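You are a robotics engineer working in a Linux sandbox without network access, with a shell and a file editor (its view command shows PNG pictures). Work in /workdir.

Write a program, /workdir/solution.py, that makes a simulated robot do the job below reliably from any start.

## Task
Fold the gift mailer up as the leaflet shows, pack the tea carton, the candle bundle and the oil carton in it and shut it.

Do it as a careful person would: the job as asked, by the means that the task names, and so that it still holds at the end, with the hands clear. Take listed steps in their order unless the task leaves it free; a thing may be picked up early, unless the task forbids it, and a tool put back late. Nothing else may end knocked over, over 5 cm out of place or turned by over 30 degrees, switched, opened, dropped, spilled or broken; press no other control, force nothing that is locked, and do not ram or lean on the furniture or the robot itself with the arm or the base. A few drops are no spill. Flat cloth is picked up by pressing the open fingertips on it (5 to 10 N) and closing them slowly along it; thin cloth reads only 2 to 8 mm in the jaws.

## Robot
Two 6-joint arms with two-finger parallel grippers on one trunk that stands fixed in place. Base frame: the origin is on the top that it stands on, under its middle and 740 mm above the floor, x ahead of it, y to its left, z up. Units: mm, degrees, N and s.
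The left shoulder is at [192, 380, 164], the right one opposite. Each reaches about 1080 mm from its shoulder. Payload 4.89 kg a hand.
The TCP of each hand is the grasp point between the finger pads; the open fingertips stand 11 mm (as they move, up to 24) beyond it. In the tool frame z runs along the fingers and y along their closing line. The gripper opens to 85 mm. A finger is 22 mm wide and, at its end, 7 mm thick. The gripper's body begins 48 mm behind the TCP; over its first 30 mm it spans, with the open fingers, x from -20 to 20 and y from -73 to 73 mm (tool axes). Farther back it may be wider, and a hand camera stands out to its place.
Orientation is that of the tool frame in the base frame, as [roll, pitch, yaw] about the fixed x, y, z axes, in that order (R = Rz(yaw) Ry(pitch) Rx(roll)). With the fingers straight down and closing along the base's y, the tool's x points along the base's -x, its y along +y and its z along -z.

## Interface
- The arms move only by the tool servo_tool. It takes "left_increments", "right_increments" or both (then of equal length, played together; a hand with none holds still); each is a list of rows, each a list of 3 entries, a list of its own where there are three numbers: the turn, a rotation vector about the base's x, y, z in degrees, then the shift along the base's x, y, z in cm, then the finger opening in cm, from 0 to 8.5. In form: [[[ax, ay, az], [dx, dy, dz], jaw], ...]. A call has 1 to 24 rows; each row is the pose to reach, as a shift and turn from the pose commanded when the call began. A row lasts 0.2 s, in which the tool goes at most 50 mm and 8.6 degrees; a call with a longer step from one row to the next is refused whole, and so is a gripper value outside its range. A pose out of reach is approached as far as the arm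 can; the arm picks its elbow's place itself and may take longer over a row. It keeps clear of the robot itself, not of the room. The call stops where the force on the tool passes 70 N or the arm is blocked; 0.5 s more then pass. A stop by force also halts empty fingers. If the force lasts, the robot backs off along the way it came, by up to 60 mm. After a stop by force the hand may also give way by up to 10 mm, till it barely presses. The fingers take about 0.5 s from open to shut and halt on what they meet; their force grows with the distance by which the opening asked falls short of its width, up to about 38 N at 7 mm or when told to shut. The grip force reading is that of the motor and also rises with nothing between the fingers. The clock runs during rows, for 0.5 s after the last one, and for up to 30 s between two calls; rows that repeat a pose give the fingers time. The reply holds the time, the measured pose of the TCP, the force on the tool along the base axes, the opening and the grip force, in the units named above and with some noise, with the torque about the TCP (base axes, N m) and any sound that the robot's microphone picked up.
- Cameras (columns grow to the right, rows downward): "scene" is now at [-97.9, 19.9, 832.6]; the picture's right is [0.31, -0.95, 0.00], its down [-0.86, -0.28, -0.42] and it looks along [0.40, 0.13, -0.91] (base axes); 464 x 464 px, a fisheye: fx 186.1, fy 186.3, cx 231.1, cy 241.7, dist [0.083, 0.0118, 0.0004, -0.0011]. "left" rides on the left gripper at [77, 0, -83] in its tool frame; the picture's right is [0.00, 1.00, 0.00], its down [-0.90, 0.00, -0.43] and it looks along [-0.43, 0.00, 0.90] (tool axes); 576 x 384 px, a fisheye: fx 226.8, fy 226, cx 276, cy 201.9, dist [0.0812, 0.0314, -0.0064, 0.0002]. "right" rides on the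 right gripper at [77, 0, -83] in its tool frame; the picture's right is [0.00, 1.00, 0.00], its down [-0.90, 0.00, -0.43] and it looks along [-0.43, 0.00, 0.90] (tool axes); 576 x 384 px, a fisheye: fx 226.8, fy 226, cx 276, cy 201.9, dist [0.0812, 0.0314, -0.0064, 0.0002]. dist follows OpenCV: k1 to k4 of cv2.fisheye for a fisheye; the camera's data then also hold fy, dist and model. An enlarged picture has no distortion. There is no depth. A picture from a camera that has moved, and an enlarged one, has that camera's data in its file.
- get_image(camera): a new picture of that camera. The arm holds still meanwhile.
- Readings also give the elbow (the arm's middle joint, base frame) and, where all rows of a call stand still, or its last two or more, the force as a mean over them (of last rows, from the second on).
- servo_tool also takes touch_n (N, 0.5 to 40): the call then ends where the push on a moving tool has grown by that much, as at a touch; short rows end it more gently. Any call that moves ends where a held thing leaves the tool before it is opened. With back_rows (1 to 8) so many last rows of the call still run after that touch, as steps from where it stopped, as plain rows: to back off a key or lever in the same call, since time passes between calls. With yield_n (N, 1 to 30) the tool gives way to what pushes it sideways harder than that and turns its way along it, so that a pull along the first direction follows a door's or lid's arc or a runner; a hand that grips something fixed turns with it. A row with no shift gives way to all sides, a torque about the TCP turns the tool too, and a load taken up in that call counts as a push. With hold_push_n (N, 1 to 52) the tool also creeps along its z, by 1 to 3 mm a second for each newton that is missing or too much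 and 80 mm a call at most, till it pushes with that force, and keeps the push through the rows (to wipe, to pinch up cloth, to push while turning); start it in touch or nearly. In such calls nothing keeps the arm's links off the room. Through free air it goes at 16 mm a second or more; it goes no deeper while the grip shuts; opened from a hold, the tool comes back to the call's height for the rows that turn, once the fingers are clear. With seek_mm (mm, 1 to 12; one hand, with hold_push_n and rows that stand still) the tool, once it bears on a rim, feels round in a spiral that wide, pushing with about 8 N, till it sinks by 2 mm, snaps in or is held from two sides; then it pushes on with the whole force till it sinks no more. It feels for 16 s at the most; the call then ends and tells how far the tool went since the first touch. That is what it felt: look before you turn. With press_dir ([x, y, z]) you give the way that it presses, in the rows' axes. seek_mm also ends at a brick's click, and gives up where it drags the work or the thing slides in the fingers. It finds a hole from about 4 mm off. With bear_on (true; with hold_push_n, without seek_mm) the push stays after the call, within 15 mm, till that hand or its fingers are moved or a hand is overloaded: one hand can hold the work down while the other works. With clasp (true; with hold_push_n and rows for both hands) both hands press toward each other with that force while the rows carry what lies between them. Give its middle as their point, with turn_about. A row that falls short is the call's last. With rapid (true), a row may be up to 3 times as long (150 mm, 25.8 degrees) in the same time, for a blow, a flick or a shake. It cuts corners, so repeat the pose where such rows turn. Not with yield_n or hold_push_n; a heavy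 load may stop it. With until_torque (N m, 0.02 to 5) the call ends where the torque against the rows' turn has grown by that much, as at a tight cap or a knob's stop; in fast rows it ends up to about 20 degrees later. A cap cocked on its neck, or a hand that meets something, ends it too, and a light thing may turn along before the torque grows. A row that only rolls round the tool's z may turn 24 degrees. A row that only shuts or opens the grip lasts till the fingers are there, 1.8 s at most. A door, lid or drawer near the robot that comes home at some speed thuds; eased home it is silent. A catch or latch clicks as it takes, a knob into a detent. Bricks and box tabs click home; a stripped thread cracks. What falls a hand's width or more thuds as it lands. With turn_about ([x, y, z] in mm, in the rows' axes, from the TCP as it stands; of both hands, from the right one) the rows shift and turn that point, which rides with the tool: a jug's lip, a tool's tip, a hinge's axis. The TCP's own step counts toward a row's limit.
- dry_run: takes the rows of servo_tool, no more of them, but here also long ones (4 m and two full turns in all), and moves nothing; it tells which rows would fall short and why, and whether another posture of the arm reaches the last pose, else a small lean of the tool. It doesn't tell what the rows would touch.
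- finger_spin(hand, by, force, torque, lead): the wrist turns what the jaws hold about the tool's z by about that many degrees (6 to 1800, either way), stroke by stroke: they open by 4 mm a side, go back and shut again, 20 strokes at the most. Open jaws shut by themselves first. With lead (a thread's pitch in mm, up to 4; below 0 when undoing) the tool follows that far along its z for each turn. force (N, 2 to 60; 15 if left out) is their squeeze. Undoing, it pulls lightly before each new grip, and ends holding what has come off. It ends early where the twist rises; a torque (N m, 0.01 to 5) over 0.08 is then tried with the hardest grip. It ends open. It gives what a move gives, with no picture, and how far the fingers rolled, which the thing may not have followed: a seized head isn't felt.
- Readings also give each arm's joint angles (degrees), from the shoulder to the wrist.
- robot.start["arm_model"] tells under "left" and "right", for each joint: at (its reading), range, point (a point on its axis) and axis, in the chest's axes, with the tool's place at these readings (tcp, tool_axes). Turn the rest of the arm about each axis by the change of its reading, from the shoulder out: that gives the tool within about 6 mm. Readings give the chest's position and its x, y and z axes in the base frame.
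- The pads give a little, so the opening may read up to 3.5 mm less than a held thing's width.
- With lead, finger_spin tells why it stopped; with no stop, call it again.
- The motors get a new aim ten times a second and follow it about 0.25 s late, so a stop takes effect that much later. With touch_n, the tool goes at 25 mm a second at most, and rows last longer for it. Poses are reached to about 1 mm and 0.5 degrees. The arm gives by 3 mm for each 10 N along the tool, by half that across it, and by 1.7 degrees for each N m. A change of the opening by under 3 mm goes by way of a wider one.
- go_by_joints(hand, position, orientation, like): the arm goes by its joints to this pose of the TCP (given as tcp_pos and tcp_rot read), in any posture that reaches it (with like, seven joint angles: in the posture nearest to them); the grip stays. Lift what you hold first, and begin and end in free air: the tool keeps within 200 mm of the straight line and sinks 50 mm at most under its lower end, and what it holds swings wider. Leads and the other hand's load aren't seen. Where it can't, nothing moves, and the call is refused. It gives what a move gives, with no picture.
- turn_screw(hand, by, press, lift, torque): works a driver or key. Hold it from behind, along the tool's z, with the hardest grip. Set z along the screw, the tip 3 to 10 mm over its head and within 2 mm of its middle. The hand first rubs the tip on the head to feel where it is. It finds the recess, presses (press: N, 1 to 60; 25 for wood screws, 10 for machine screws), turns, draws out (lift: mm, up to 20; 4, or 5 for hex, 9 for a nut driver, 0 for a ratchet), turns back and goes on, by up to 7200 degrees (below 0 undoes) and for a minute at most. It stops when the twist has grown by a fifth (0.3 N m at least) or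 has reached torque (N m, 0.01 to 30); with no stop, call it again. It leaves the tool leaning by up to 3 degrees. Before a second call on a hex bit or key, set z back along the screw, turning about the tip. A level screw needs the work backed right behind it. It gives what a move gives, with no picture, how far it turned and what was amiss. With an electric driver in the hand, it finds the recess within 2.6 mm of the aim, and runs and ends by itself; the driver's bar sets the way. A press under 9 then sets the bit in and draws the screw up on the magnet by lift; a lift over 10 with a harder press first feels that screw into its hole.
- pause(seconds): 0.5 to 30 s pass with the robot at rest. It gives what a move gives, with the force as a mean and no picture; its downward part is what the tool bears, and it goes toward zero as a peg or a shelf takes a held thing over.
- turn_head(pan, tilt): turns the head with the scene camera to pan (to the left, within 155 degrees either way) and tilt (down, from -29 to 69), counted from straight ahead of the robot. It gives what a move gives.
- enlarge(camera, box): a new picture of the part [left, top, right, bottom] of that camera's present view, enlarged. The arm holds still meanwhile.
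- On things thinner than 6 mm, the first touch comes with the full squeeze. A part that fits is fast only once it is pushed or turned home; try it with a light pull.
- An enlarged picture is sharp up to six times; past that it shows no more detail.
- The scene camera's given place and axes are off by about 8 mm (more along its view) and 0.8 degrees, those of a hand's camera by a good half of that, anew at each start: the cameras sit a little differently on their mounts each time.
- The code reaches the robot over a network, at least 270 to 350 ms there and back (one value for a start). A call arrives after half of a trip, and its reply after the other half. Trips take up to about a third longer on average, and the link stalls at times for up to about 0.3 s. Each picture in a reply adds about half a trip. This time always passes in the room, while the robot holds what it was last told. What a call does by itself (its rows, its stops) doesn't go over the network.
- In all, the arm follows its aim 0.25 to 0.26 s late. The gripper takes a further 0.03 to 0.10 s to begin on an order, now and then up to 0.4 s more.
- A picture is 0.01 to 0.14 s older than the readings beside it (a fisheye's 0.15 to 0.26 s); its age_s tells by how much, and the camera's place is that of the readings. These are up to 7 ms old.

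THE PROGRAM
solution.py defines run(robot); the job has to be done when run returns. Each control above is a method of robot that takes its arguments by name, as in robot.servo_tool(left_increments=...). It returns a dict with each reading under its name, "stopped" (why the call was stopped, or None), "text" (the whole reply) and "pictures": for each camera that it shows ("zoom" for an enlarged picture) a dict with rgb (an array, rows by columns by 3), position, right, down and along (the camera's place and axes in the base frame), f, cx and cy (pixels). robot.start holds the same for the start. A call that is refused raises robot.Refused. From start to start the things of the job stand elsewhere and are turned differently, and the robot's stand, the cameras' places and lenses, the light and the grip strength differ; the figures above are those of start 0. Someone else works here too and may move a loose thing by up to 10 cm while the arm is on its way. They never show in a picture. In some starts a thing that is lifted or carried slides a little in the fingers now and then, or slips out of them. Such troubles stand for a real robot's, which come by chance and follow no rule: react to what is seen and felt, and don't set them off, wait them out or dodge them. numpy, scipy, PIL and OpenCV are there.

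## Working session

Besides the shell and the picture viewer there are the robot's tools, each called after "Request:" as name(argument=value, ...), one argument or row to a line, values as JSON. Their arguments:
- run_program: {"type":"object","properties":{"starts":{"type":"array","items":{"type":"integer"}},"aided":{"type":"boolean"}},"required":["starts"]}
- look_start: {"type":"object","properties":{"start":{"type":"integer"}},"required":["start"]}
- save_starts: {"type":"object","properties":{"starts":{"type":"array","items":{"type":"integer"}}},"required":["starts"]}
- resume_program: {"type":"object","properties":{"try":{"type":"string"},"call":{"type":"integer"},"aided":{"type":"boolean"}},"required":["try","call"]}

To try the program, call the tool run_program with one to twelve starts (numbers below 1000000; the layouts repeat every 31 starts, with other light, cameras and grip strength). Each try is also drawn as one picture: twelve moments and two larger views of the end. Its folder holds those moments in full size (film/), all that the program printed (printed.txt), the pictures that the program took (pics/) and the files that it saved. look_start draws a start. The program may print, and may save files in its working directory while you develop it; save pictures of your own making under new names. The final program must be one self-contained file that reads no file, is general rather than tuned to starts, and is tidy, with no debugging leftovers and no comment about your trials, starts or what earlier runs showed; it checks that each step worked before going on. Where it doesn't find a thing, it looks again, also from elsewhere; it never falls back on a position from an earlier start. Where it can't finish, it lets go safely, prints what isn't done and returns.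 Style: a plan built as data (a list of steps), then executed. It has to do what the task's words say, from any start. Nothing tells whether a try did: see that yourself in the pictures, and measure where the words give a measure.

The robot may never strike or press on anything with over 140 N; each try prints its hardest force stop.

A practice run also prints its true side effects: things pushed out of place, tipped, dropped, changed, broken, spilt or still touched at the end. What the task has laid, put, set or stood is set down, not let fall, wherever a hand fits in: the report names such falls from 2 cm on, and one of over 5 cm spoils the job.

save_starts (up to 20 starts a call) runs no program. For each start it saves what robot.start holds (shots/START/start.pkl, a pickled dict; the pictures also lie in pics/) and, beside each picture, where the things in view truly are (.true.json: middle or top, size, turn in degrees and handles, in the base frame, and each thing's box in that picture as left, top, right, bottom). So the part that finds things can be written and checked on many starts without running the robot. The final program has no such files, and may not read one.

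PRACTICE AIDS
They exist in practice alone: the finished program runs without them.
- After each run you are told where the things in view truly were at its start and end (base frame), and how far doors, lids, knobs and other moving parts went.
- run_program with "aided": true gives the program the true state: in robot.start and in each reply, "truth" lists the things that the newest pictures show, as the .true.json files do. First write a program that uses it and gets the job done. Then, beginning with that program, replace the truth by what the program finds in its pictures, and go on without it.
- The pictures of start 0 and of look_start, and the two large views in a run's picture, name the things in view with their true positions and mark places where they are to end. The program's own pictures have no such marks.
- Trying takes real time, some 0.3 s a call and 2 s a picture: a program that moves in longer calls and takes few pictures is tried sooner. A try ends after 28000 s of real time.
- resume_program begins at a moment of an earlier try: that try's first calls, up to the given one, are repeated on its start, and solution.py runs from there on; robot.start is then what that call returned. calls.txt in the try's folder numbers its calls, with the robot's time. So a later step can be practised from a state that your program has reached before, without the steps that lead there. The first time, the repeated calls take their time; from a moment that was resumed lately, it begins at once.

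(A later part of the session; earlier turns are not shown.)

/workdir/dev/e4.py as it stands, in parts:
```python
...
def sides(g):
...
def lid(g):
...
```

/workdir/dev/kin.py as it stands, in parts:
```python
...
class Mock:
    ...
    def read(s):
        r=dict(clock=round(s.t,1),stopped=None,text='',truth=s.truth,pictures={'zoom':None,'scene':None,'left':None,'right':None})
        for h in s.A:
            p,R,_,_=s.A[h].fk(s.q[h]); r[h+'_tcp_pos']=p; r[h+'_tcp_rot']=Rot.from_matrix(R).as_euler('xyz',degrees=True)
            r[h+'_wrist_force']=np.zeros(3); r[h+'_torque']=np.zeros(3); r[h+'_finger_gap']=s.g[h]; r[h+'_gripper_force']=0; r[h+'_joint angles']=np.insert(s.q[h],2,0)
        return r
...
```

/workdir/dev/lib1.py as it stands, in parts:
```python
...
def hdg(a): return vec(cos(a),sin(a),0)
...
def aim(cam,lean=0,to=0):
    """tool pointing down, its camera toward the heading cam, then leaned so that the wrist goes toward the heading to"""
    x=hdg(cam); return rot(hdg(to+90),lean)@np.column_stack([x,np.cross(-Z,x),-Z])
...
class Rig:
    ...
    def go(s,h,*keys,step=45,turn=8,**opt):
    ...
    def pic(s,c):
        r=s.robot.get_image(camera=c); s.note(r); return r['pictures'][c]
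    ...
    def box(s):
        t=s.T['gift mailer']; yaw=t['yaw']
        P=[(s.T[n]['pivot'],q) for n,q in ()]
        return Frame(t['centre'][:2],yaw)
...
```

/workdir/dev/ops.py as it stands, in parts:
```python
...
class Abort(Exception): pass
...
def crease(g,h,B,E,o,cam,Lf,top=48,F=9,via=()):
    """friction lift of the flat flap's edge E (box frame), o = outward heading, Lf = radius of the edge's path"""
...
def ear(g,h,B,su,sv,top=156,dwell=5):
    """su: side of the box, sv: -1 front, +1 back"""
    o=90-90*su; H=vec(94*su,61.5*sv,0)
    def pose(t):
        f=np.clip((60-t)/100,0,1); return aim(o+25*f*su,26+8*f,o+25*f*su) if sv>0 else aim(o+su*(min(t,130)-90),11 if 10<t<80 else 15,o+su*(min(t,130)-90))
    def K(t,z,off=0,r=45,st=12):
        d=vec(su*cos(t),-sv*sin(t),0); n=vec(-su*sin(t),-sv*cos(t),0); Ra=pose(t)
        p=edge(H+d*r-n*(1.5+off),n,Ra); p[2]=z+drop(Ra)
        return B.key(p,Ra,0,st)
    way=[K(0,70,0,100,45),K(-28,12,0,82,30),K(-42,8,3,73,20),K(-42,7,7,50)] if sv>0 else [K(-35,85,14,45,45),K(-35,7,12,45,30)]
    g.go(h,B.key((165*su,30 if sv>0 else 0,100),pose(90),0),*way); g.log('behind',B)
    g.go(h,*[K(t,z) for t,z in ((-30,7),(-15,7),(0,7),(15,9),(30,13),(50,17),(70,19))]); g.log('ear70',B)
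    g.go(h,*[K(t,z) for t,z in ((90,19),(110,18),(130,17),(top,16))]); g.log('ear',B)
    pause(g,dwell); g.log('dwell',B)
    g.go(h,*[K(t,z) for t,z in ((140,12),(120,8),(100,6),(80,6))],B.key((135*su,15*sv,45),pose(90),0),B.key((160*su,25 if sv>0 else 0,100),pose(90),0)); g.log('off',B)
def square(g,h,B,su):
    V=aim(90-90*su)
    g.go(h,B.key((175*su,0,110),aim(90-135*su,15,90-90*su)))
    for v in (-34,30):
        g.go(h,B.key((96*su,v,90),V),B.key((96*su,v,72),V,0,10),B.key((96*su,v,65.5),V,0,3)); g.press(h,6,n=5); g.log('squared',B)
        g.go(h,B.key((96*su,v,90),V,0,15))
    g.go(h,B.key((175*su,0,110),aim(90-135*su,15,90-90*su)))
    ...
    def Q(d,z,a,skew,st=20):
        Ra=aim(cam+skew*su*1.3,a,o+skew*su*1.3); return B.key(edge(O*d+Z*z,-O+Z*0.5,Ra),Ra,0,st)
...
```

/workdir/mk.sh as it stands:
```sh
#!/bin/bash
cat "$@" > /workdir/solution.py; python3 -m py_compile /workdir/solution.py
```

```bash
cd /workdir; cat dev/lidops.py; cat dev/e4.py; cat dev/cam.py
```

```text
SK=15
def ray(a): return vec(0,cos(a),sin(a))
HINGE=vec(0,65,69.4)
def along(h,a):
    """tool whose wrist lies along ray(a), closing across it, camera outward"""
    return aim(0 if h==R else 180,90-a,90)
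def tuck_key(B,h,lid,tuck,r,gap,st=25,flip=False):
    Ra=rot(ray(lid+tuck+90),SK*(1 if h==L else -1))@along(h,lid+tuck)
    return B.key(HINGE+ray(lid)*119.5+ray(lid+tuck)*28-Ra[:,2]*(r-28),Ra,gap,st)
def pinch_tuck(g,h,B,lid,r=28):
    K=lambda *a:tuck_key(B,h,lid,0,*a)
    g.go(h,K(110,70,45),K(r,70),K(r,10),K(r,0),K(r,0),K(r,0)); g.log('tuck pinched',B)
def wing(g,h,B,su,lid,top=152,dwell=5):
    S,N,U=ray(lid),ray(lid+90),X*su; o=90-90*su
    Ra=aim(-90+20*su,40,o+20*su)
    def K(t,r=45,off=0,st=14):
        d=U*cos(t)+N*sin(t); n=-U*sin(t)+N*cos(t)
        return B.key(edge(HINGE+S*66+U*87+d*r-n*(1.5+off),n,Ra),Ra,0,st)
    g.go(h,B.key((220*su,60,170),Ra,0),K(0,110,25,30),K(0,42,22),*[K(t) for t in (0,20,40,60,80)]); g.log('wing80',B)
    g.go(h,*[K(t) for t in (100,120,135)],K(top,45,0,5)); g.log('wing',B)
    pause(g,dwell); g.log('dwell',B)
    g.go(h,*[K(t) for t in (135,115,95,75)],B.key((220*su,30,170),Ra,0)); g.log('off',B)
def hold_wall(g,h,B,su,F=15):
    o=90-90*su; Rh=aim(o,20,o); p=edge(vec(93*su,-10,71),-X*su,Rh); p[2]=71+drop(Rh)-3
    g.go(h,B.key(p+(60*su,0,70),Rh),B.key(p+Z*20,Rh),B.key(p+Z*4,Rh,0,10))
    g.press(h,F,bear=True,n=5); g.log('hold wall',B)
def fold_tuck(g,h,B,lid,r=28,top=125,dwell=5):
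    K=lambda l,t,rr=r,gap=0:tuck_key(B,h,l,t,rr,gap)
    g.go(h,*[K(lid+(30-lid)*t/top,t) for t in np.linspace(0,top,9)[1:]]); g.log('tuck',B)
    pause(g,dwell); g.log('dwell',B)
    g.go(h,*[K(30+(75-30)*f,top+(70-top)*f) for f in np.linspace(0,1,7)[1:]]); g.log('lid up',B)
    g.go(h,K(75,70,r,50),K(75,70,r,70),K(75,70,85,70)); g.log('released',B)
def cap(B,h,lid,tuck,back=0,st=12,a=36):
    C=HINGE+ray(lid)*119.5
    p1=C-ray(lid)*a-ray(lid+90)*1.5; p2=C+ray(lid+tuck)*a-ray(lid+tuck+90)*1.5
    w=lid+tuck/2-90
    return B.key((p1+p2)/2+ray(w)*back,along(h,w),np.linalg.norm(p1-p2),st)
def shut(g,h,B):
    def rear(lid,w,gap,s=83.5,st=12):
        p1=HINGE+ray(lid)*s-ray(lid+90)*1.5
        return B.key(p1+ray(w+90)*(gap/2+3.5*(w>lid-45)*0)+ray(w-90)*0,along(h,w),gap,st)
    g.go(h,B.key((30,20,290),along(h,100),0),B.key((0,150,260),along(h,75),0),rear(46,60,0,140,30),rear(48,60,0,98,30)); g.log('behind lid',B)
    g.go(h,*[rear(l,58,0,95) for l in (60,75,90,105,115)]); g.log('lid115',B)
    g.go(h,rear(122,58,0,88),rear(128,62,0)); g.log('lid128',B)
    g.go(h,rear(134,68,68)); g.log('lid134',B)
    g.go(h,*[cap(B,h,138,t) for t in (80,95,105,114)]); g.log('tucked',B)
    g.go(h,*[cap(B,h,l,112) for l in (145,150,155,160)]); g.log('lid160',B)
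    g.go(h,rear(160,120,65),rear(160,100,65),rear(162,78,65),rear(170,78,65),rear(177,78,65)); g.log('lid177',B)
    g.press(h,12,n=6); g.log('pressed',B)
    g.by(h,Z*60,4); g.log('up',B)
def run(robot):
    g=Rig(robot)
    try: job(g)
    except Abort as e: print('ABORT',e)
def avoids(c):
    if c[1]>0: return [(-900,-125,-900,900),(-20,420,c[1]+270,900)]
    return [(400,800,-310,135) if c[0]<45 else (425,800,-440,-5) if c[0]<80 else (457,800,-420,15),(220,450,-750,-400)]
def need(g,name,lo,hi):
    if g.wide is not None and not lo<=g.T[name]['now']<=hi: raise Abort(name)
def job(g):
    park(g,L,R,z=380)
    g.note(g.robot.turn_head(pan=0,tilt=65)); g.wide=g.pic('scene'); record(g,'wide')
    if g.wide is not None:
        for y in (-400,0,400):
            uv=project(g.wide,[(x,y+d,0) for x in (-100,550) for d in (-330,330)]); c=(uv.min(0)+uv.max(0))/2; r=(uv.max(0)-uv.min(0)).max()/2
            g.zoom('scene',[round(float(x)) for x in (*(c-r),*(c+r))]); record(g,'survey')
    B=snap(g,'start'); flip=B.c[1]<0
    avoid=avoids(B.c)
    for i in range(7):
        S=np.array([B.c[0],B.c[1],B.yaw]); m=front_room(S,avoid); print(S.round(),int(m))
        if m>0: break
        h=push(g,B,*plan_push(B,avoid)); park(g,h); B=snap(g,'pushed')
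    for h in ((R,) if flip else (L,)):
        c=B(0,60,0)
        for cam in (90,180,-90):
            p=vec(max(c[0],290),min(c[1],150) if h==L else min(c[1],100),170); g.go(h,*swing(g,h,p,aim(cam),0,200)); pause(g,0.5); g.pic(h); record(g,'calib')
        park(g,h)
    raise_front(g,B)
    park(g,R); B=snap(g,'front up'); need(g,'front wall',75,100)
    u=70
    if flip: carry(g,L,B,Frame((max(B.c[0],200),max(B.c[1],260)),B.yaw/2),Frame((385,320),0),u=u)
    else: carry(g,L,B,Frame((290,min(B.c[1],150)),B.yaw/2),Frame((290,-15),0),u=u)
    B=snap(g,'at S1')
    raise_back(g,B)
    park(g,R if flip else L); B=snap(g,'back up'); need(g,'back wall',75,100)
    if flip: carry(g,L,B,Frame((370,300),-30),Frame((330,230),-70),Frame((262,150),-90),Frame((258 if avoid[0][0]<410 else 295,0),-90),u=70)
    else: carry(g,R,B,Frame((315,0),-90),u=0)
    park(g,L,R)
    sides(g); lid(g)
NEAR=[u+v for u in (-240,240) for v in (-70j,70j)]+[200j]
def steady(g,h,B,u=30,lean=18):
    su=-SIDE[h]; o=90-90*su
    hold(g,h,B,(u*su,0),o,lean,o,via=swing(g,h,B(u*su,0,170),B.R@aim(o,lean,o),z=220))
def aside(g,h,B):
    su=-SIDE[h]; g.go(h,*swing(g,h,B(230*su,0,190),B.R@aim(-90+45*su,10,90-90*su),z=190))
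def sides(g):
    B=snap(g,'at S3',NEAR)
    for h in (R,L):
        su=-SIDE[h]; steady(g,other(h),B); aside(g,h,B); B=snap(g,'held',NEAR)
        ear(g,h,B,su,1); ear(g,h,B,su,-1); aside(g,h,B); B=snap(g,'ears',NEAR)
        if h==R: let_go(g,L); aside(g,L,B)
    side_up(g,L,B,-1,True); side_roll(g,L,B,-1); aside(g,L,B); B=snap(g,'left locked',NEAR)
    let_go(g,R); aside(g,R,B); steady(g,L,B,45,8); B=snap(g,'held',NEAR)
    side_up(g,R,B,1); side_roll(g,R,B,1); let_go(g,L); aside(g,R,B); aside(g,L,B); B=snap(g,'both locked',NEAR); g.log('end',B)
def lid(g):
    B=g.box(); lid=58
    for a,b,su in ((L,R,1),(R,L,-1)):
        g.go(a,B.key((-120*su,150,290),along(a,lid),70))
        pinch_tuck(g,a,B,lid)
        wing(g,b,B,su,lid); snap(g,'wing',NEAR)
        if a==L:
            g.go(a,tuck_key(B,a,lid,0,28,60),tuck_key(B,a,lid,0,110,60),B.key((-220*su,120,280),along(a,lid),0)); g.log('released',B)
    hold_wall(g,L,B,-1)
    fold_tuck(g,R,B,lid); snap(g,'tuck',NEAR)
    shut(g,R,B)
    let_go(g,L); aside(g,R,B); aside(g,L,B)
    snap(g,'shut',NEAR); g.log('end',B)
def run(robot):
    g=Rig(robot)
    try: job(g)
    except Abort as e: print('ABORT',e)
    print(('.'*150+'\n')*0)
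import numpy as np, cv2, json, pickle
from PIL import Image
def load(path):
    p={k:(np.array(v) if isinstance(v,list) else v) for k,v in json.load(open(path[:-4]+'.json')).items()}
    p['rgb']=np.array(Image.open(path).convert('RGB')); return p
def project(p,X):
    d=np.asarray(X,float)-p['position']
    x,y,z=d@p['right'],d@p['down'],d@p['along']
    if p.get('model')=='fisheye':
        r=np.hypot(x,y)+1e-9; t=np.arctan2(r,z); k=p['dist']
        s=t*(1+k[0]*t**2+k[1]*t**4+k[2]*t**6+k[3]*t**8)/r
    else: s=1/np.maximum(z,1e-3)
    return np.stack([p['cx']+p['f']*x*s,p['cy']+p.get('fy',p['f'])*y*s],-1)
def topview(p,x0,x1,y0,y1,res=1.0,z=0.0,frame=None):
    """picture: up = +x, left = +y"""
    xs=np.arange(x1,x0,-res); ys=np.arange(y1,y0,-res)
    X,Y=np.meshgrid(xs,ys,indexing='ij')
    P=np.stack([X,Y,np.full_like(X,z)],-1)
    uv=project(p,P).astype(np.float32)
    return cv2.remap(p['rgb'],uv[...,0],uv[...,1],cv2.INTER_CUBIC)
def boxview(p,c,yaw,u0,u1,v0,v1,res=0.5,z=3.0):
    us=np.arange(u0,u1,res); vs=np.arange(v1,v0,-res)
    U,V=np.meshgrid(us,vs); a=np.radians(yaw)
    P=np.stack([c[0]+U*np.cos(a)-V*np.sin(a),c[1]+U*np.sin(a)+V*np.cos(a),np.full_like(U,z)],-1)
    uv=project(p,P).astype(np.float32)
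    return cv2.remap(p['rgb'],uv[...,0],uv[...,1],cv2.INTER_CUBIC)
```

```bash
cd /workdir; sed -n '/^def ear/,/^def side_roll/p' runs/043_start0/solution.py; cat mm.sh; cat mock.py | head -120; grep -n "" runs/060_start5/printed.txt | sed -n '40,140p' | cut -c1-230
```

```text
def ear(g,h,B,su,sv,top=156,dwell=5):
    """su: side of the box, sv: -1 front, +1 back"""
    o=90-90*su; H=vec(94*su,61.5*sv,0)
    def pose(t):
        f=np.clip((60-t)/100,0,1); return aim(o+25*f*su,28+17*f,o+25*f*su) if sv>0 else aim(o+su*(min(t,130)-90),11 if 10<t<80 else 15,o+su*(min(t,130)-90))
    def K(t,z,off=0,r=45,st=12):
        d=vec(su*cos(t),-sv*sin(t),0); n=vec(-su*sin(t),-sv*cos(t),0); Ra=pose(t)
        p=edge(H+d*r-n*(1.5+off),n,Ra); p[2]=z+drop(Ra)
        return B.key(p,Ra,0,st)
    way=[K(0,70,0,100,45),K(-40,12,0,95,30),K(-42,8,12,80,20),K(-42,7,10,50)] if sv>0 else [K(-35,85,14,45,45),K(-35,7,12,45,30)]
    g.go(h,B.key((165*su,30 if sv>0 else 0,100),pose(90),0),*way); g.log('behind',B)
    g.go(h,*[K(t,z) for t,z in ((-30,7),(-15,7),(0,7),(15,9),(30,13),(50,17),(70,19))]); g.log('ear70',B)
    g.go(h,*[K(t,z) for t,z in ((90,19),(110,18),(130,17),(top,16))]); g.log('ear',B)
    pause(g,dwell); g.log('dwell',B)
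    g.go(h,*[K(t,z) for t,z in ((140,12),(120,8),(100,6),(80,6))],B.key((135*su,15*sv,45),pose(90),0),B.key((160*su,25 if sv>0 else 0,100),pose(90),0)); g.log('off',B)
def square(g,h,B,su):
    o=90-90*su; u=40*su
    W=lambda d,z,st=30:at(B,90,o,-u,d,z,50,st)
    g.go(h,B.key((215*su,110,60),aim(o-45*su,45,o+45*su),0),B.key((170*su,170,35),aim(o,50,90-20*su),0),W(150,28),W(85,40),W(61,42,6)); g.log('BW pushed',B)
    g.go(h,W(85,40),W(150,28),B.key((170*su,170,35),aim(o,50,90-20*su),0),B.key((215*su,110,60),aim(o-45*su,45,o+45*su),0),B.key((200*su,0,130),aim(o-45*su,15,o),0))
    F=lambda d,z,st=30:at(B,-90,o,60*su,d,z,10,st)
    g.go(h,F(90,130,45),F(90,52),F(61,52,6)); g.log('FW pushed',B)
    g.go(h,F(90,52),F(90,130),B.key((200*su,0,130),aim(o-45*su,15,o),0)); g.log('squared',B)
def side_up(g,h,B,su,first=False):
    o=90-90*su; cam=-90; O=hdg(o)
    crease(g,h,B,(238.3*su,0),o,cam,68,top=66)
    def Q(d,z,a,skew,st=20):
        Ra=aim(cam+skew*su,a,o+skew*su); return B.key(edge(O*d+Z*z,-O+Z*0.5,Ra),Ra,0,st)
    P=lambda t,r,a=40,st=20:Q(98.5+r*cos(t),1.5+r*sin(t),a,28*np.clip((90-t)/50,0,1),st)
    g.go(h,Q(250,40,40,28),Q(244,13,40,28,15),Q(216,13,40,28,12)); g.log('under',B)
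    for ts in ((15,25,35,45),(55,65,75,85,95,105,112)):
        g.go(h,*[P(t,117+t*0.03) for t in ts]); g.log(f'arc{ts[-1]}',B)
    g.go(h,*[P(t,120,40,40) for t in (90,75,60,45)],Q(200,50,50,28,30)); g.log('out',B)
    if first: square(g,h,B,su)
    g.go(h,Q(200,50,50,28,40),Q(185,18,50,28,30))
    g.go(h,Q(150,22,50,28),Q(125,36,48,22,15),Q(110,48,42,10,15),Q(99,58,35,0,15)); g.log('wall up',B)
def side_roll(g,h,B,su):
#!/bin/bash
for s in "$@"; do echo "== $s $(Q=${Q:-12} python3 mock.py $s 2>&1 | grep -v '^\[[0-9]*\] \|STOP touch\|edge off\|^{\|^plan' | sed 's/ to \[.*//; s/push //; s/\.0$//' | cut -c1-110 | head -${N:-12} | tr -s ' ' | tr '\n' ' ')"; done
import sys; sys.path.insert(0,'/workdir/dev'); sys.path.insert(0,'/workdir')
from kin import *
import solution
x,y,yaw=[float(a) for a in sys.argv[1:4]] if len(sys.argv)>3 else (300,-43,110)
q={'left':[-73.1,-9,109.5,100.6,90,-73.1],'right':[39.4,19.9,68.7,88.6,90,39.5]}
if 'park' in sys.argv:
    for h,s in (('left',1),('right',-1)):
        q[h]=Arm(h).ik(np.array([330,260*s,220.]),solution.aim(180),[0,0,130,130,90,0])[0]
if len(sys.argv)==2:
    import json; n=int(sys.argv[1]); st=pickle.load(open(f'/workdir/shots/{n}/start.pkl','rb'))
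    q={h:np.array(st[h+'_joint angles'])[[0,1,3,4,5,6]] for h in q}
    t=[t for c in ('scene','left','right') for t in json.load(open(f'/workdir/shots/{n}/pics/000_{c}.true.json'))['things'] if t['name']=='gift mailer'][0]
    x,y,yaw=*t['centre'][:2],t['yaw']; Mock.flip=y<0
if 'flip' in sys.argv: Mock.flip=True
m=Mock(q,[dict(name='gift mailer',centre=[x,y,2],yaw=yaw,tilt=0)])

def wrap_op(name,after):
    f=getattr(solution,name,None)
    if not f: return
    def w(*a,**k):
        r=f(*a,**k); F=after(*a,**k); m.truth=[dict(m.truth[0],centre=[F.c[0],F.c[1],2],yaw=(F.yaw+180)%360-180)]; return r
    setattr(solution,name,w)
def ap(g,B,h,q,a,s):
    x=solution.pushed(np.array([B.c[0],B.c[1],B.yaw]),q,a,[s])[0]; return solution.Frame(x[:2],x[2])
wrap_op('push',ap); wrap_op('carry',lambda g,h,B,*way,**k:way[-1])
solution.run(m); print({h:np.round(m.q[h]).tolist() for h in m.q})
40:[73] over short 0.7 t=187.8 L:49.9,27.3,6.8 F(-4.7,6.1,40.4) g0 R:-29.3,-29.1,25.5 F(-4.7,-5.5,10.3) g0 | 269,244,2 y42 t0 FW=144 LFE=-21 RFE=-21
41:[74] dwell t=193.6 L:50.0,27.2,6.8 F(-3.2,6.0,40.8) g0 R:-29.2,-28.9,25.1 F(-3.6,-5.6,10.5) g0 | 269,244,2 y42 t0 FW=145 LFE=-24 RFE=-24
42:[76] off t=197.4 L:50.1,27.1,6.8 F(-2.3,6.1,40.0) g0 R:-38.3,-95.5,155.0 F(-0.7,0.5,0.1) g0 | 269,244,2 y42 t0 FW=85 LFE=-10 RFE=-10
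43:[82] pinched t=216.8 L:69.4,-58.9,35.1 F(-0.6,0.1,0.2) g3 R:-632.4,-823.3,299.7 F(0.4,-0.3,0.2) g0 | 267,246,2 y42 t0 FW=90 LFE=-10 RFE=-10
44:[83] carried t=221.0 L:69.8,-64.8,35.4 F(-0.4,0.2,-0.2) g3 R:60.0,-776.0,299.7 F(0.4,0.9,1.0) g0 | 290,-19,2 y0 t0 FW=90 LFE=-10 RFE=-10
45:[84] released t=223.6 L:70.9,-62.4,160.3 F(-0.5,-0.2,-0.5) g45 R:60.0,-776.0,299.7 F(0.3,-1.1,0.2) g0 | 290,-18,2 y0 t0 FW=85 LFE=-10 RFE=-10
46:[89] hold t=236.7 L:37.2,301.9,202.1 F(0.1,0.1,0.6) g0 R:-19.5,-38.6,5.4 F(-8.1,-3.5,38.3) g0 | 290,-18,2 y0 t0 FW=78 LFE=-10 RFE=-10
47:[92] table t=241.7 L:32.1,326.0,-0.2 F(0.3,-0.1,3.2) g0 R:-19.3,-38.4,5.4 F(-8.1,-3.5,42.0) g0 | 290,-18,2 y0 t0 FW=78 LFE=-10 RFE=-10
48:[93] edge t=243.5 L:32.2,316.8,0.0 F(-1.0,5.9,2.9) g0 R:-19.3,-38.3,5.4 F(-7.8,-3.2,41.4) g0 | 290,-18,2 y0 t0 FW=78 LFE=-10 RFE=-10
49:[94] edge t=244.7 L:32.0,316.5,0.1 F(-1.9,9.3,3.1) g0 R:-19.2,-38.4,5.4 F(-7.1,-4.0,41.5) g0 | 290,-18,2 y0 t0 FW=78 LFE=-10 RFE=-10
50:[96] lifted t=251.9 L:32.5,278.8,57.0 F(-0.1,-0.2,-0.1) g0 R:-19.0,-38.7,5.4 F(-6.1,-5.2,41.3) g0 | 291,-18,2 y0 t0 FW=78 LFE=-10 RFE=-10 TF=15
51:[97] let go t=253.5 L:31.7,331.7,46.5 F(0.5,0.0,-0.1) g0 R:-19.0,-38.7,5.4 F(-6.9,-4.0,40.7) g0 | 291,-18,2 y0 t0 FW=78 LFE=-10 RFE=-10 TF=15
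52:[98] under t=257.9 L:27.6,299.1,48.2 F(-1.1,4.1,0.6) g0 R:-18.7,-38.7,5.2 F(-5.1,-4.4,40.7) g0 | 291,-18,2 y0 t0 BW=1 FW=78 LFE=-10 L=6 RFE=-10 TF=35
53:[99] arc t=262.4 L:34.9,27.1,227.6 F(0.5,0.8,1.0) g0 R:-18.5,-38.7,5.2 F(-5.7,-4.7,39.9) g0 | 291,-18,2 y0 t0 BW=84 FW=78 LFE=-10 L=15 RFE=-10 TF=24
54:[101] in t=269.3 L:34.8,70.8,46.5 F(-0.6,3.3,-1.3) g0 R:-18.3,-38.5,5.2 F(-4.3,-3.8,40.9) g0 | 291,-18,2 y0 t0 BW=84 FW=78 LFE=-10 L=5 RFE=-10
55:[102] over short 4.2 t=274.6 L:35.3,12.1,28.1 F(0.8,11.3,18.3) g0 R:-18.1,-38.8,5.2 F(-5.1,-5.6,40.5) g0 | 292,-18,2 y0 t0 BW=153 FW=77 LBE=-49 LFE=-10 L=-53 RBE=-49 RFE=-10
56:[103] over short -2.0 t=276.3 L:35.3,9.5,22.5 F(-1.3,7.2,17.8) g0 R:-18.1,-38.8,5.2 F(-4.5,-5.2,41.1) g0 | 292,-18,2 y0 t0 BW=160 FW=77 LBE=-73 LFE=-10 L=-62 RBE=-73 RFE=-10
57:[104] dwell t=282.1 L:35.4,9.4,22.2 F(-1.2,7.3,17.5) g0 R:-18.2,-39.0,5.2 F(-4.2,-4.8,40.7) g0 | 292,-18,2 y0 t0 BW=160 FW=77 LBE=-75 LFE=-10 L=-62 RBE=-75 RFE=-10
58:[106] off t=288.5 L:34.5,298.7,299.9 F(-0.9,0.1,0.2) g0 R:-18.2,-38.9,5.2 F(-3.8,-5.1,40.4) g0 | 292,-18,2 y0 t0 BW=89 FW=77 LBE=-42 LFE=-10 L=-32 RBE=-42 RFE=-10
59:[111] pinched t=302.9 L:60.5,809.6,302.1 F(0.1,-0.7,-1.0) g0 R:-2.7,-61.6,38.1 F(0.8,0.6,0.3) g3 | 291,-18,2 y0 t0 BW=85 FW=90 LBE=-42 LFE=-10 L=-32 RFE=-10
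60:[112] carried t=307.9 L:-791.7,36.5,302.1 F(-0.1,0.1,0.9) g0 R:0.0,-61.6,38.2 F(4.0,-0.4,8.4) g3 | 315,-2,2 y-89 t0 BW=83 FW=90 LBE=-42 LFE=-10 L=-32 RFE=-10
61:[113] released t=311.4 L:-791.5,36.6,302.1 F(0.3,-0.3,-0.9) g0 R:-1.7,-63.0,163.2 F(-0.3,-0.4,0.8) g45 | 315,-2,2 y-90 t0 BW=83 FW=85 LBE=-42 LFE=-10 L=-32 RFE=-10 TF=12
62:[119] hold t=328.0 L:-30.2,-1.0,5.6 F(-4.0,-8.9,39.2) g0 R:786.4,35.2,299.6 F(0.4,0.8,0.0) g0 | 315,-2,2 y-90 t0 BW=83 FW=85 LBE=-42 LFE=-10 L=-32 RFE=-10
63:[122] behind t=337.8 L:-30.8,0.6,5.7 F(-6.0,-4.9,39.0) g0 R:119.2,106.1,10.6 F(7.7,0.5,-0.6) g0 | 317,-2,2 y-88 t0 BW=95 FW=85 LBE=-42 LFE=-10 L=-32 RBE=-36 RLWG=-11
64:[123] ear70 t=341.5 L:-30.7,0.6,5.7 F(-4.0,-3.2,40.9) g0 R:123.5,29.2,22.4 F(1.5,0.9,-1.1) g0 | 317,-2,2 y-88 t0 BW=86 FW=85 LBE=-42 LFE=-10 RBE=68 RFE=-10 RLWG=1
65:[124] ear t=343.9 L:-30.7,0.6,5.7 F(-3.5,-3.1,40.3) g0 R:66.8,35.7,18.6 F(0.9,-2.9,0.4) g0 | 317,-2,2 y-88 t0 BW=82 FW=85 LBE=-41 LFE=-10 L=-33 RBE=155 RFE=-10 RLWG=-6
66:[125] dwell t=349.8 L:-30.6,0.7,5.7 F(-4.4,-3.0,39.8) g0 R:66.8,35.9,18.6 F(0.4,-2.3,0.7) g0 | 318,-2,2 y-88 t0 BW=82 FW=85 LBE=-41 LFE=-10 L=-33 RBE=155 RFE=-10 RLWG=-6
67:[126] off t=352.9 L:-30.6,0.8,5.7 F(-4.1,-2.8,40.9) g0 R:160.0,26.4,97.1 F(-0.4,-0.4,0.3) g0 | 318,-2,2 y-88 t0 BW=82 FW=85 LBE=-41 LFE=-10 RBE=91 RFE=-10 RLWG=-2
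68:[127] behind t=358.4 L:-30.5,0.8,5.7 F(-3.5,-2.6,41.2) g0 R:122.6,-106.6,10.5 F(0.7,-0.4,-0.4) g0 | 318,-2,2 y-88 t0 BW=82 FW=85 LBE=-41 LFE=-10 L=-33 RBE=91 RFE=-10
69:[128] ear70 t=362.6 L:-30.5,0.9,5.7 F(-4.5,-2.9,39.9) g0 R:119.2,-23.8,20.8 F(1.8,-0.3,0.3) g0 | 318,-2,2 y-88 t0 BW=82 FW=85 LBE=-41 LFE=-10 RBE=91 RFE=72
70:[129] ear t=365.7 L:-30.5,0.9,5.7 F(-3.7,-2.9,40.3) g0 R:53.5,-30.3,18.6 F(0.1,1.2,-0.5) g0 | 318,-2,2 y-88 t0 BW=82 FW=80 LBE=-41 LFE=-10 L=-33 RBE=91 RFE=159
71:[130] dwell t=371.6 L:-30.4,0.9,5.7 F(-3.7,-2.5,40.3) g0 R:53.6,-30.2,18.6 F(-0.4,0.4,0.3) g0 | 318,-2,2 y-88 t0 BW=82 FW=80 LBE=-41 LFE=-10 L=-33 RBE=91 RFE=159
72:[131] off t=375.2 L:-30.4,1.0,5.7 F(-3.6,-3.7,39.6) g0 R:156.1,0.3,98.9 F(0.0,0.2,-0.5) g0 | 318,-2,2 y-88 t0 BW=82 FW=80 LBE=-41 LFE=-10 RBE=73 RFE=93 RLWG=-2
73:[137] hold t=390.2 L:-229.4,1.2,187.4 F(1.1,-0.2,0.1) g0 R:31.3,-1.3,5.5 F(3.8,-8.0,36.0) g0 | 317,-2,2 y-88 t0 BW=82 FW=80 LBE=-41 L=-33 RBE=73 RFE=93 RLWG=-2
74:[140] behind t=396.8 L:-114.4,105.7,10.9 F(0.0,0.0,-1.0) g0 R:31.6,0.1,5.5 F(4.5,-7.7,39.2) g0 | 318,-2,2 y-89 t0 BW=92 FW=80 LBE=-78 LLWG=2 L=-31 RBE=73 RFE=93
75:[141] ear70 t=400.4 L:-120.2,26.1,25.6 F(0.5,-0.4,0.1) g0 R:31.5,0.2,5.5 F(4.4,-8.3,40.2) g0 | 318,-2,2 y-89 t0 BW=90 FW=80 LBE=-43 LFE=-10 LLWG=1 RBE=73 RFE=93
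76:[142] ear t=402.8 L:-64.2,35.4,21.6 F(-0.9,-3.1,1.8) g0 R:31.6,0.8,5.7 F(3.5,-5.9,39.2) g0 | 318,-2,2 y-89 t0 BW=82 FW=80 LBE=-41 LFE=-10 LLWG=-6 L=-34 RBE=73 RFE=93
77:[143] dwell t=408.7 L:-64.2,35.7,21.7 F(-0.4,-2.0,1.4) g0 R:31.6,1.0,5.7 F(3.3,-4.5,39.4) g0 | 319,-2,2 y-89 t0 BW=82 FW=80 LBE=-41 LFE=-10 LLWG=-6 L=-34 RBE=73 RFE=93
78:[144] off t=411.7 L:-161.9,21.5,101.2 F(-0.4,0.1,0.2) g0 R:31.5,1.0,5.7 F(3.1,-6.1,39.6) g0 | 319,-2,2 y-89 t0 BW=82 FW=80 LBE=-41 LLWG=-1 RBE=73 RFE=93
79:[145] behind t=417.1 L:-118.4,-103.4,8.2 F(-0.2,-0.8,0.6) g0 R:31.5,1.1,5.7 F(3.4,-6.0,38.9) g0 | 319,-2,2 y-89 t0 BW=82 FW=80 LFE=-10 L=-34 RBE=73 RFE=93
80:[146] ear70 t=421.4 L:-118.4,-24.2,22.0 F(-1.3,-0.7,-0.7) g0 R:31.4,1.2,5.7 F(3.4,-5.9,38.4) g0 | 319,-2,2 y-89 t0 BW=82 FW=82 LBE=-41 LFE=74 RBE=73 RFE=93
81:[147] ear t=424.4 L:-55.5,-29.4,20.3 F(0.1,1.0,0.9) g0 R:31.4,1.3,5.7 F(3.0,-5.1,38.5) g0 | 319,-2,2 y-89 t0 BW=82 FW=79 LBE=-41 LFE=155 L=-34 RBE=73 RFE=93
82:[148] dwell t=430.2 L:-55.7,-29.4,20.3 F(-0.1,0.8,1.4) g0 R:31.3,1.4,5.7 F(2.3,-4.6,38.9) g0 | 319,-2,2 y-89 t0 BW=82 FW=79 LBE=-41 LFE=155 L=-34 RBE=73 RFE=93
83:[149] off t=433.8 L:-158.4,-4.5,100.8 F(0.5,-1.8,0.1) g0 R:31.3,1.4,5.7 F(3.0,-4.4,38.1) g0 | 319,-2,2 y-89 t0 BW=82 FW=79 LFE=91 LLWG=-1 RBE=73 RFE=93
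84:[153] table t=442.4 L:-250.6,-0.9,-0.1 F(-0.4,-0.7,2.6) g0 R:31.1,0.1,5.7 F(4.0,-2.9,38.5) g0 | 319,-2,2 y-89 t0 BW=82 FW=79 LFE=91 L=-34 RBE=73 RFE=93
85:[154] edge t=444.1 L:-244.7,-0.7,0.1 F(-9.0,0.9,3.9) g0 R:31.1,0.1,5.7 F(2.9,-3.8,38.7) g0 | 319,-2,2 y-89 t0 BW=82 FW=79 LFE=91 L=-34 RBE=73 RFE=93
86:[156] lifted t=451.2 L:-204.3,-0.6,62.7 F(-3.2,-0.9,3.6) g0 R:31.2,0.2,5.7 F(4.2,-2.7,38.1) g0 | 319,-2,2 y-89 t0 BW=82 FW=79 LBE=-41 LFE=91 LIW=55 LWT=12 RBE=73 RFE=93
87:[157] let go t=452.8 L:-253.9,0.3,45.3 F(-0.6,-0.3,0.1) g0 R:31.2,0.2,5.7 F(3.3,-2.8,38.2) g0 | 319,-2,2 y-89 t0 BW=82 FW=79 LFE=91 LIW=24 LWT=-1 L=-34 RBE=73 RFE=93
88:[158] under t=457.3 L:-227.6,-6.7,32.7 F(-0.1,0.2,0.1) g0 R:31.1,0.2,5.7 F(3.5,-1.8,36.9) g0 | 319,-2,2 y-89 t0 BW=82 FW=79 LFE=91 LIW=37 LOW=2 LWT=5 L=-34 RBE=73 RFE=93
89:[159] arc45 t=459.1 L:-192.8,-7.0,81.0 F(-1.3,-1.0,-0.9) g0 R:31.1,0.2,5.7 F(3.7,-3.0,38.3) g0 | 319,-2,2 y-89 t0 BW=82 FW=79 LBE=-41 LFE=91 LIW=46 LOW=20 LWT=10 RBE=73 RFE=93
90:[160] arc112 t=462.6 L:-57.7,-1.5,110.0 F(-0.5,-0.1,1.0) g0 R:31.1,0.2,5.7 F(4.1,-2.2,37.7) g0 | 319,-2,2 y-89 t0 BW=82 FW=79 LFE=91 LIW=52 LLWG=-1 LOW=83 LWT=12 RBE=73 RFE=93
91:[161] out t=465.4 L:-211.5,-2.9,42.7 F(-1.3,-0.6,0.4) g0 R:31.1,0.3,5.7 F(3.1,-2.0,38.2) g0 | 319,-2,2 y-89 t0 BW=82 FW=79 LBE=-41 LFE=91 LIW=26 LOW=39 LWT=1 RBE=73 RFE=93
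92:[164] squared t=472.7 L:-95.1,-34.1,74.0 F(-2.2,-0.5,6.7) g0 R:31.0,0.3,5.7 F(3.3,-2.5,37.3) g0 | 319,-2,2 y-89 t0 BW=82 FW=79 LBE=-41 LFE=91 LIW=44 LOW=78 LWT=58 RBE=73 RFE=93
93:[167] squared t=478.0 L:-96.3,30.3,75.5 F(0.4,-1.7,5.0) g0 R:30.9,0.4,5.7 F(4.0,-4.4,41.2) g0 | 319,-1,2 y-89 t0 BW=82 FW=80 LBE=-41 LFE=89 LIW=70 LLWG=-1 LOW=52 LWT=45 RBE=73 RFE=93
94:[171] wall up t=486.6 L:-106.6,0.6,55.5 F(-6.1,-0.9,-2.8) g0 R:30.8,0.7,5.6 F(3.2,-2.7,40.4) g0 | 320,-1,2 y-89 t0 BW=84 FW=80 LBE=-57 LFE=89 LIW=41 LLWG=-1 LOW=89 LWT=30 RBE=73 RFE=93
95:[172] roll195 t=489.8 L:-89.4,1.7,65.4 F(-4.7,-1.4,5.8) g38 R:30.8,0.7,5.6 F(2.8,-3.3,40.4) g0 | 320,-1,2 y-89 t0 BW=84 FW=80 LBE=-64 LFE=97 LIW=54 LLWG=-1 LOW=91 LWT=44 RBE=73 RFE=93
96:[173] roll255 t=492.2 L:-92.1,1.9,37.4 F(-10.9,1.4,7.3) g63 R:30.9,0.9,5.6 F(2.9,-3.1,41.8) g0 | 320,-2,2 y-89 t0 BW=84 FW=79 LBE=-64 LFE=94 LIW=94 LLWG=-1 LOW=91 LWT=52 RBE=73 RFE=93
97:[174] light t=499.2 L:-96.4,18.4,35.2 F(-6.6,1.0,5.6) g63 R:30.9,0.9,5.6 F(3.8,-2.5,40.1) g0 | 320,-2,2 y-89 t0 BW=84 FW=80 LBE=-64 LFE=92 LIW=107 LLWG=-1 LOW=91 LWT=50 RBE=73 RFE=93
98:[175] press20 t=501.2 L:-95.7,18.3,21.2 F(-4.2,-2.1,10.9) g65 R:30.9,0.9,5.6 F(3.7,-2.5,40.3) g0 | 320,-2,2 y-89 t0 BW=84 FW=81 LBE=-64 LFE=92 LIW=110 LLWG=-1 LOW=91 LWT=51 RBE=73 RFE=93
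99:[176] press25 t=503.2 L:-95.1,17.8,20.4 F(-5.2,-1.6,24.9) g66 R:30.9,1.0,5.6 F(4.0,-1.6,40.5) g0 | 320,-2,2 y-89 t0 BW=84 FW=81 LBE=-64 LFE=93 LIW=103 LLWG=-1 LOW=91 LWT=57 RBE=73 RFE=93
100:[177] press35 t=505.3 L:-94.6,17.7,18.9 F(-3.7,-0.8,35.1) g66 R:30.9,1.0,5.6 F(4.8,-3.1,40.7) g0 | 320,-2,2 y-89 t0 BW=84 FW=82 LBE=-64 LFE=93 LIW=94 LLWG=-1 LOW=91 LWT=66 RBE=73 RFE=93
101:[178] press45 t=507.3 L:-94.3,16.9,18.5 F(-2.4,-1.3,43.7) g68 R:30.9,1.0,5.6 F(3.4,-1.8,40.0) g0 | 320,-2,2 y-89 t0 BW=84 FW=82 LBE=-64 LFE=93 LIW=86 LLWG=-1 LOW=91 LWT=74 RBE=73 RFE=93
102:STOP stopped in row 4 (left hand): the held thing left the tool; the commanded pose is now the measured one
103:[179] open t=509.1 L:-94.7,19.2,77.2 F(3.8,-2.6,21.4) g33 R:30.9,1.2,5.6 F(6.8,-2.2,40.5) g0 | 320,-2,2 y-89 t0 BW=84 FW=83 LBE=-43 LFE=94 LIW=83 LLWG=-1 LOW=60 LWT=33 RBE=73 RFE=93
104:[185] hold t=523.6 L:-46.1,-0.9,3.6 F(-4.6,-7.8,38.3) g0 R:229.5,1.4,189.4 F(-0.3,0.0,0.1) g0 | 320,-2,2 y-89 t0 BW=84 FW=83 LBE=-43 LFE=91 LIW=64 LLWG=-1 LOW=51 LWT=36 L=-34 RBE=73 RFE=93
105:[188] table t=529.4 L:-47.0,-0.6,3.6 F(-4.4,-6.8,42.7) g0 R:253.4,2.2,0.1 F(1.1,-1.2,4.0) g0 | 320,-2,2 y-89 t0 BW=84 FW=83 LBE=-43 LFE=91 LIW=64 LOW=51 LWT=36 L=-34
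106:[189] edge t=531.2 L:-46.9,-0.6,3.6 F(-5.7,-7.5,40.9) g0 R:244.2,2.6,0.2 F(6.6,-1.9,3.5) g0 | 320,-2,2 y-89 t0 BW=84 FW=83 LBE=-43 LFE=91 LIW=64 LOW=51 LWT=36 RBE=73
107:[191] lifted t=538.3 L:-47.0,-0.1,3.5 F(-5.8,-6.7,41.1) g0 R:203.6,2.6,62.4 F(3.6,-0.7,4.2) g0 | 320,-2,2 y-89 t0 BW=84 FW=83 LBE=-43 LFE=91 LIW=64 LOW=51 LWT=36 RBE=73 RIW=55 RWT=12
108:[192] let go t=540.0 L:-47.0,-0.1,3.5 F(-5.0,-8.1,40.9) g0 R:257.9,3.1,41.5 F(-0.2,0.1,-0.5) g0 | 320,-2,2 y-89 t0 BW=84 FW=83 LBE=-43 LFE=91 LIW=64 LOW=51 LWT=36 L=-34 RIW=24 RWT=-1
109:[193] under t=544.5 L:-46.9,0.0,3.5 F(-5.4,-6.8,41.3) g0 R:223.8,-8.3,35.3 F(0.7,-0.4,0.1) g0 | 320,-2,2 y-89 t0 BW=84 FW=83 LBE=-43 LFE=91 LIW=64 LOW=51 LWT=36 RBE=73 RIW=37 ROW=4 RWT=5
110:[194] arc45 t=546.3 L:-46.9,0.0,3.5 F(-5.8,-5.4,41.7) g0 R:191.8,-5.6,81.5 F(0.4,-0.7,0.4) g0 | 320,-2,2 y-89 t0 BW=84 FW=83 LBE=-43 LFE=91 LIW=64 LOW=51 LWT=36 RBE=73 RIW=46 ROW=21 RWT=9
111:[195] arc112 t=549.8 L:-46.8,0.3,3.5 F(-4.9,-6.3,40.4) g0 R:58.3,0.3,110.2 F(-0.3,0.6,1.5) g0 | 320,-2,2 y-89 t0 BW=82 FW=83 LFE=91 LIW=64 LOW=51 LWT=36 RBE=89 RFE=93 RIW=46 ROW=87 RWT=10
112:[196] out t=552.7 L:-46.8,0.3,3.5 F(-4.7,-5.4,41.8) g0 R:211.0,-5.4,45.0 F(-1.0,-0.1,0.7) g0 | 320,-2,2 y-89 t0 BW=82 FW=83 LBE=-43 LFE=91 LIW=64 LOW=51 LWT=36 RBE=89 RIW=25 ROW=40 RWT=1
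113:[198] wall up t=556.9 L:-46.5,0.5,3.6 F(-3.7,-5.2,40.9) g0 R:105.8,0.8,55.8 F(1.4,0.1,0.1) g0 | 321,-2,2 y-90 t0 BW=82 FW=83 LFE=91 LIW=64 LOW=51 LWT=36 RBE=89 RFE=93 RIW=24 ROW=89 RWT=1
114:[199] roll195 t=560.1 L:-46.5,0.5,3.6 F(-4.8,-5.5,40.1) g0 R:86.9,0.8,64.5 F(2.0,-0.2,3.8) g35 | 321,-2,2 y-90 t0 BW=82 FW=83 LFE=91 LIW=64 LOW=51 LWT=36 RBE=104 RFE=106 RIW=51 ROW=92 RWT=44
115:[200] roll255 t=562.4 L:-46.4,0.6,3.6 F(-4.3,-4.9,41.0) g0 R:88.7,1.6,30.0 F(-1.5,0.2,2.6) g24 | 321,-2,2 y-90 t0 BW=83 FW=83 LFE=91 LIW=64 LOW=51 LWT=36 RBE=89 RFE=89 RIW=87 ROW=89 RWT=74
116:[201] light t=564.9 L:-46.2,0.9,3.7 F(-2.8,-3.6,40.0) g0 R:94.7,20.4,28.1 F(-0.3,-3.2,4.8) g11 | 321,-2,2 y-89 t0 BW=83 FW=83 LFE=91 LIW=64 LOW=51 LWT=36 RBE=90 RFE=90 RIW=109 ROW=90 RWT=69
117:STOP stopped in row 4 (right hand): the held thing left the tool; the commanded pose is now the measured one
118:[203] press20 t=567.9 L:-46.2,0.9,3.7 F(-3.6,-3.4,40.2) g0 R:95.6,20.4,16.0 F(1.9,0.6,5.9) g10 | 321,-2,2 y-89 t0 BW=83 FW=83 LFE=91 LIW=64 LOW=51 LWT=36 RBE=90 RFE=90 RIW=109 ROW=90 RWT=71
119:[204] press25 t=570.0 L:-46.2,1.0,3.7 F(-2.7,-4.6,39.4) g0 R:95.4,20.2,12.6 F(4.9,-2.8,26.1) g9 | 321,-2,2 y-89 t0 BW=84 FW=84 LFE=91 LIW=64 LOW=51 LWT=36 RBE=90 RFE=90 RIW=101 ROW=90 RWT=79
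120:[205] press35 t=572.0 L:-46.2,1.0,3.7 F(-2.5,-3.9,39.3) g0 R:95.2,20.0,11.7 F(4.7,-3.1,34.9) g9 | 321,-2,2 y-89 t0 BW=84 FW=84 LFE=91 LIW=64 LOW=51 LWT=36 RBE=90 RFE=90 RIW=96 ROW=90 RWT=85 <<click>>
121:click, click
122:[206] open t=573.6 L:-46.2,1.0,3.7 F(-3.6,-2.9,41.4) g0 R:95.4,18.8,88.1 F(0.7,0.2,0.1) g30 | 321,-2,2 y-89 t0 BW=84 FW=84 LFE=91 LIW=64 LOW=51 LWT=36 RBE=90 RFE=90 RIW=93 ROW=90 RWT=86
123:[210] end t=581.7 L:-227.9,-0.1,187.6 F(-0.4,-0.9,-1.0) g0 R:228.4,2.0,189.6 F(0.4,0.5,-0.6) g0 | 321,-2,2 y-89 t0 LBE=-42 LFE=91 LIW=64 LLWG=-1 LOW=51 LWT=36 RFE=90 RIW=93 RLWG=-1 ROW=90 RWT=86
124:[212] tuck pinched t=588.2 L:-1.1,143.5,195.0 F(0.5,-0.5,-0.1) g3 R:228.5,2.1,189.6 F(0.4,0.5,-0.8) g0 | 307,-3,10 y-89 t0 BW=84 LBE=-42 LIW=64 LLWG=-1 L=-33 RFE=90 RIW=93 RLWG=-1 ROW=90 RWT=86 TF=7
125:[214] wing80 t=594.8 L:-1.9,143.2,194.5 F(-1.3,-1.4,0.1) g3 R:106.1,53.5,145.7 F(1.4,1.2,0.2) g0 | 296,1,19 y-90 t3 BW=84 FW=84 LBE=-42 LLWG=-1 L=-34 RFE=90 RIW=93 RLWG=71 ROW=90 RWT=86 TF=10
126:[215] wing t=597.5 L:-1.6,143.8,194.6 F(-2.0,1.2,-0.6) g3 R:48.8,67.6,144.1 F(0.6,0.1,0.5) g0 | 313,0,5 y-89 t3 BW=84 FW=84 LIW=64 LLWG=-1 L=-34 RFE=90 RIW=93 RLWG=152 ROW=90 RWT=86 TF=5
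127:[216] dwell t=603.3 L:-1.6,143.8,194.5 F(-1.6,-0.4,0.3) g3 R:48.9,67.7,144.0 F(1.0,-0.9,0.9) g0 | 313,-1,5 y-89 t3 BW=84 FW=84 LIW=64 LLWG=-1 L=-34 RFE=90 RIW=93 RLWG=152 ROW=90 RWT=86 TF=5
128:[217] off t=606.3 L:-1.3,143.5,194.5 F(0.5,0.2,-1.1) g3 R:220.6,31.3,168.3 F(-0.9,0.2,0.3) g0 | 313,-1,5 y-89 t2 BW=84 LBE=-42 LIW=64 LLWG=-1 L=-33 RFE=90 RIW=93 RLWG=89 ROW=90 RWT=86 TF=5
129:[219] released t=610.0 L:-219.4,117.6,278.3 F(0.7,0.7,0.9) g0 R:220.4,31.5,168.2 F(0.4,-0.6,-0.8) g0 | 313,-1,2 y-89 t0 BW=84 LIW=64 LLWG=-1 LWT=36 L=-32 RFE=90 RIW=93 RLWG=89 ROW=90 RWT=86 TF=13
130:[221] tuck pinched t=616.8 L:-219.2,117.8,278.1 F(-0.2,0.8,1.0) g0 R:1.4,143.0,195.8 F(-0.0,-0.8,0.6) g3 | 306,-2,5 y-89 t1 BW=84 LBE=-42 LIW=64 LLWG=-1 LWT=36 L=-33 RIW=93 RLWG=89 ROW=90 RWT=86 TF=7
131:[223] wing80 t=624.7 L:-105.3,55.4,143.9 F(-2.1,2.0,-0.5) g0 R:2.2,142.7,196.1 F(1.5,-1.4,0.4) g3 | 295,-6,14 y-88 t2 BW=84 FW=84 LBE=-42 LFE=90 LIW=64 LLWG=71 LOW=50 LWT=36 L=-34 RLWG=89 TF=10
132:[224] wing t=627.4 L:-46.0,66.9,142.1 F(-1.2,-0.5,0.8) g0 R:1.9,143.3,196.0 F(0.9,0.6,-0.3) g3 | 308,-4,3 y-89 t2 BW=84 LBE=-42 LFE=90 LIW=64 LLWG=155 LOW=50 LWT=36 L=-34 RLWG=89 RWT=86 TF=6
133:[225] dwell t=633.2 L:-46.1,66.9,142.1 F(-1.5,-0.9,-0.2) g0 R:1.9,143.3,196.0 F(0.6,-0.4,-0.2) g3 | 308,-3,3 y-89 t2 BW=84 LBE=-42 LFE=90 LIW=64 LLWG=155 LOW=50 LWT=36 L=-34 RLWG=89 RWT=86 TF=6
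134:[226] off t=636.2 L:-218.6,30.4,171.6 F(-0.3,-0.5,0.3) g0 R:1.6,143.1,196.0 F(0.4,-0.4,0.6) g3 | 308,-3,3 y-89 t1 BW=84 LBE=-42 LFE=90 LIW=64 LLWG=91 LOW=50 LWT=36 L=-33 RLWG=89 RWT=86 TF=6
135:[229] hold wall t=642.2 L:-105.5,-9.2,68.3 F(-4.6,-0.8,12.7) g0 R:1.6,142.9,195.0 F(-0.3,-0.6,-0.2) g3 | 307,-6,3 y-89 t1 BW=84 FW=84 LBE=-42 LFE=84 LIW=69 LLWG=91 LOW=44 LWT=50 L=-30 RLWG=89 TF=5
136:[230] tuck t=646.3 L:-104.4,-7.6,66.5 F(-1.1,3.9,14.3) g0 R:-0.1,140.4,142.2 F(-0.3,-9.3,0.2) g4 | 316,-11,3 y-86 t1 BW=84 FW=85 LBE=-42 LFE=80 LIW=67 LLWG=91 LOW=40 LWT=53 L=-56 RLWG=89 TF=125
137:[231] dwell t=652.1 L:-104.9,-7.4,65.8 F(-1.3,5.9,13.6) g0 R:0.3,140.9,142.3 F(0.8,-6.7,0.6) g4 | 318,-11,2 y-85 t0 BW=84 FW=86 LBE=-42 LFE=81 LIW=68 LLWG=91 LOW=39 LWT=53 L=-55 RLWG=89 TF=124
138:[232] lid up t=654.1 L:-104.9,-7.8,65.5 F(-3.5,4.4,14.7) g0 R:2.7,72.5,203.5 F(3.5,0.9,0.5) g4 | 317,-11,3 y-85 t1 BW=87 FW=86 LBE=-42 LFE=83 LIW=68 LLWG=91 LOW=40 LWT=53 L=-16 RLWG=89 TF=74
139:[233] released t=656.4 L:-104.9,-8.1,65.1 F(-2.7,2.9,13.5) g0 R:14.4,27.7,232.3 F(0.8,0.8,-0.7) g70 | 317,-11,2 y-85 t0 BW=87 FW=86 LBE=-42 LFE=81 LIW=69 LLWG=91 LOW=38 LWT=53 L=-28 RLWG=89 TF=73
140:[235] behind lid t=661.1 L:-105.2,-8.3,64.5 F(-4.0,1.9,15.2) g0 R:0.1,131.2,144.1 F(0.3,-0.3,0.7) g0 | 317,-11,2 y-85 t0 BW=87 FW=87 LBE=-42 LFE=82 LIW=69 LLWG=91 LOW=38 LWT=53 L=-28 RLWG=89 TF=73
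```

```bash
cd /workdir; python3 - <<'E'
import re
s=open('dev/ops.py').read()
s=s.replace("aim(o+25*f*su,26+8*f,o+25*f*su)","aim(o+25*f*su,28+17*f,o+25*f*su)")
s=s.replace("way=[K(0,70,0,100,45),K(-28,12,0,82,30),K(-42,8,3,73,20),K(-42,7,7,50)]","way=[K(0,70,0,100,45),K(-40,12,0,95,30),K(-42,8,12,80,20),K(-42,7,10,50)]")
s=s.replace("    if first: square(g,h,B,su)\n    g.go(h,Q(200,50,50,28,40),Q(185,18,50,28,30))","    g.go(h,Q(185,18,50,28,30))")
s=s.replace("    o=90-90*su; cam=-90; O=hdg(o)\n    crease(g,h,B,(238.3*su,0)","    o=90-90*su; cam=-90; O=hdg(o)\n    if first: square(g,h,B,su)\n    crease(g,h,B,(238.3*su,0)")
open('dev/ops.py','w').write(s)
E
cat > dev/e8.py <<'E'
def job(g):
    g.wide=g.pic('scene'); B=g.box()
    g.r=g.r
    sides(g); lid(g)
E
sed -n 108,122p runs/060_start5/calls.txt | cut -c1-150; ./mk.sh dev/lib1.py dev/ops.py dev/startops.py dev/lidops.py dev/e4.py dev/e8.py; ls runs | tail -5
```

```text
108 294.6 s servo_tool
109 295.0 s enlarge
110 301.3 s servo_tool
111 302.9 s servo_tool
112 307.9 s servo_tool
113 311.4 s servo_tool
114 317.1 s servo_tool
115 318.4 s servo_tool
116 318.8 s enlarge
117 324.6 s servo_tool
118 326.4 s servo_tool
119 328.0 s servo_tool
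120 333.1 s servo_tool
121 333.4 s enlarge
122 337.8 s servo_tool
059_start29
059_start4
059_start6
060_start22
060_start5
```

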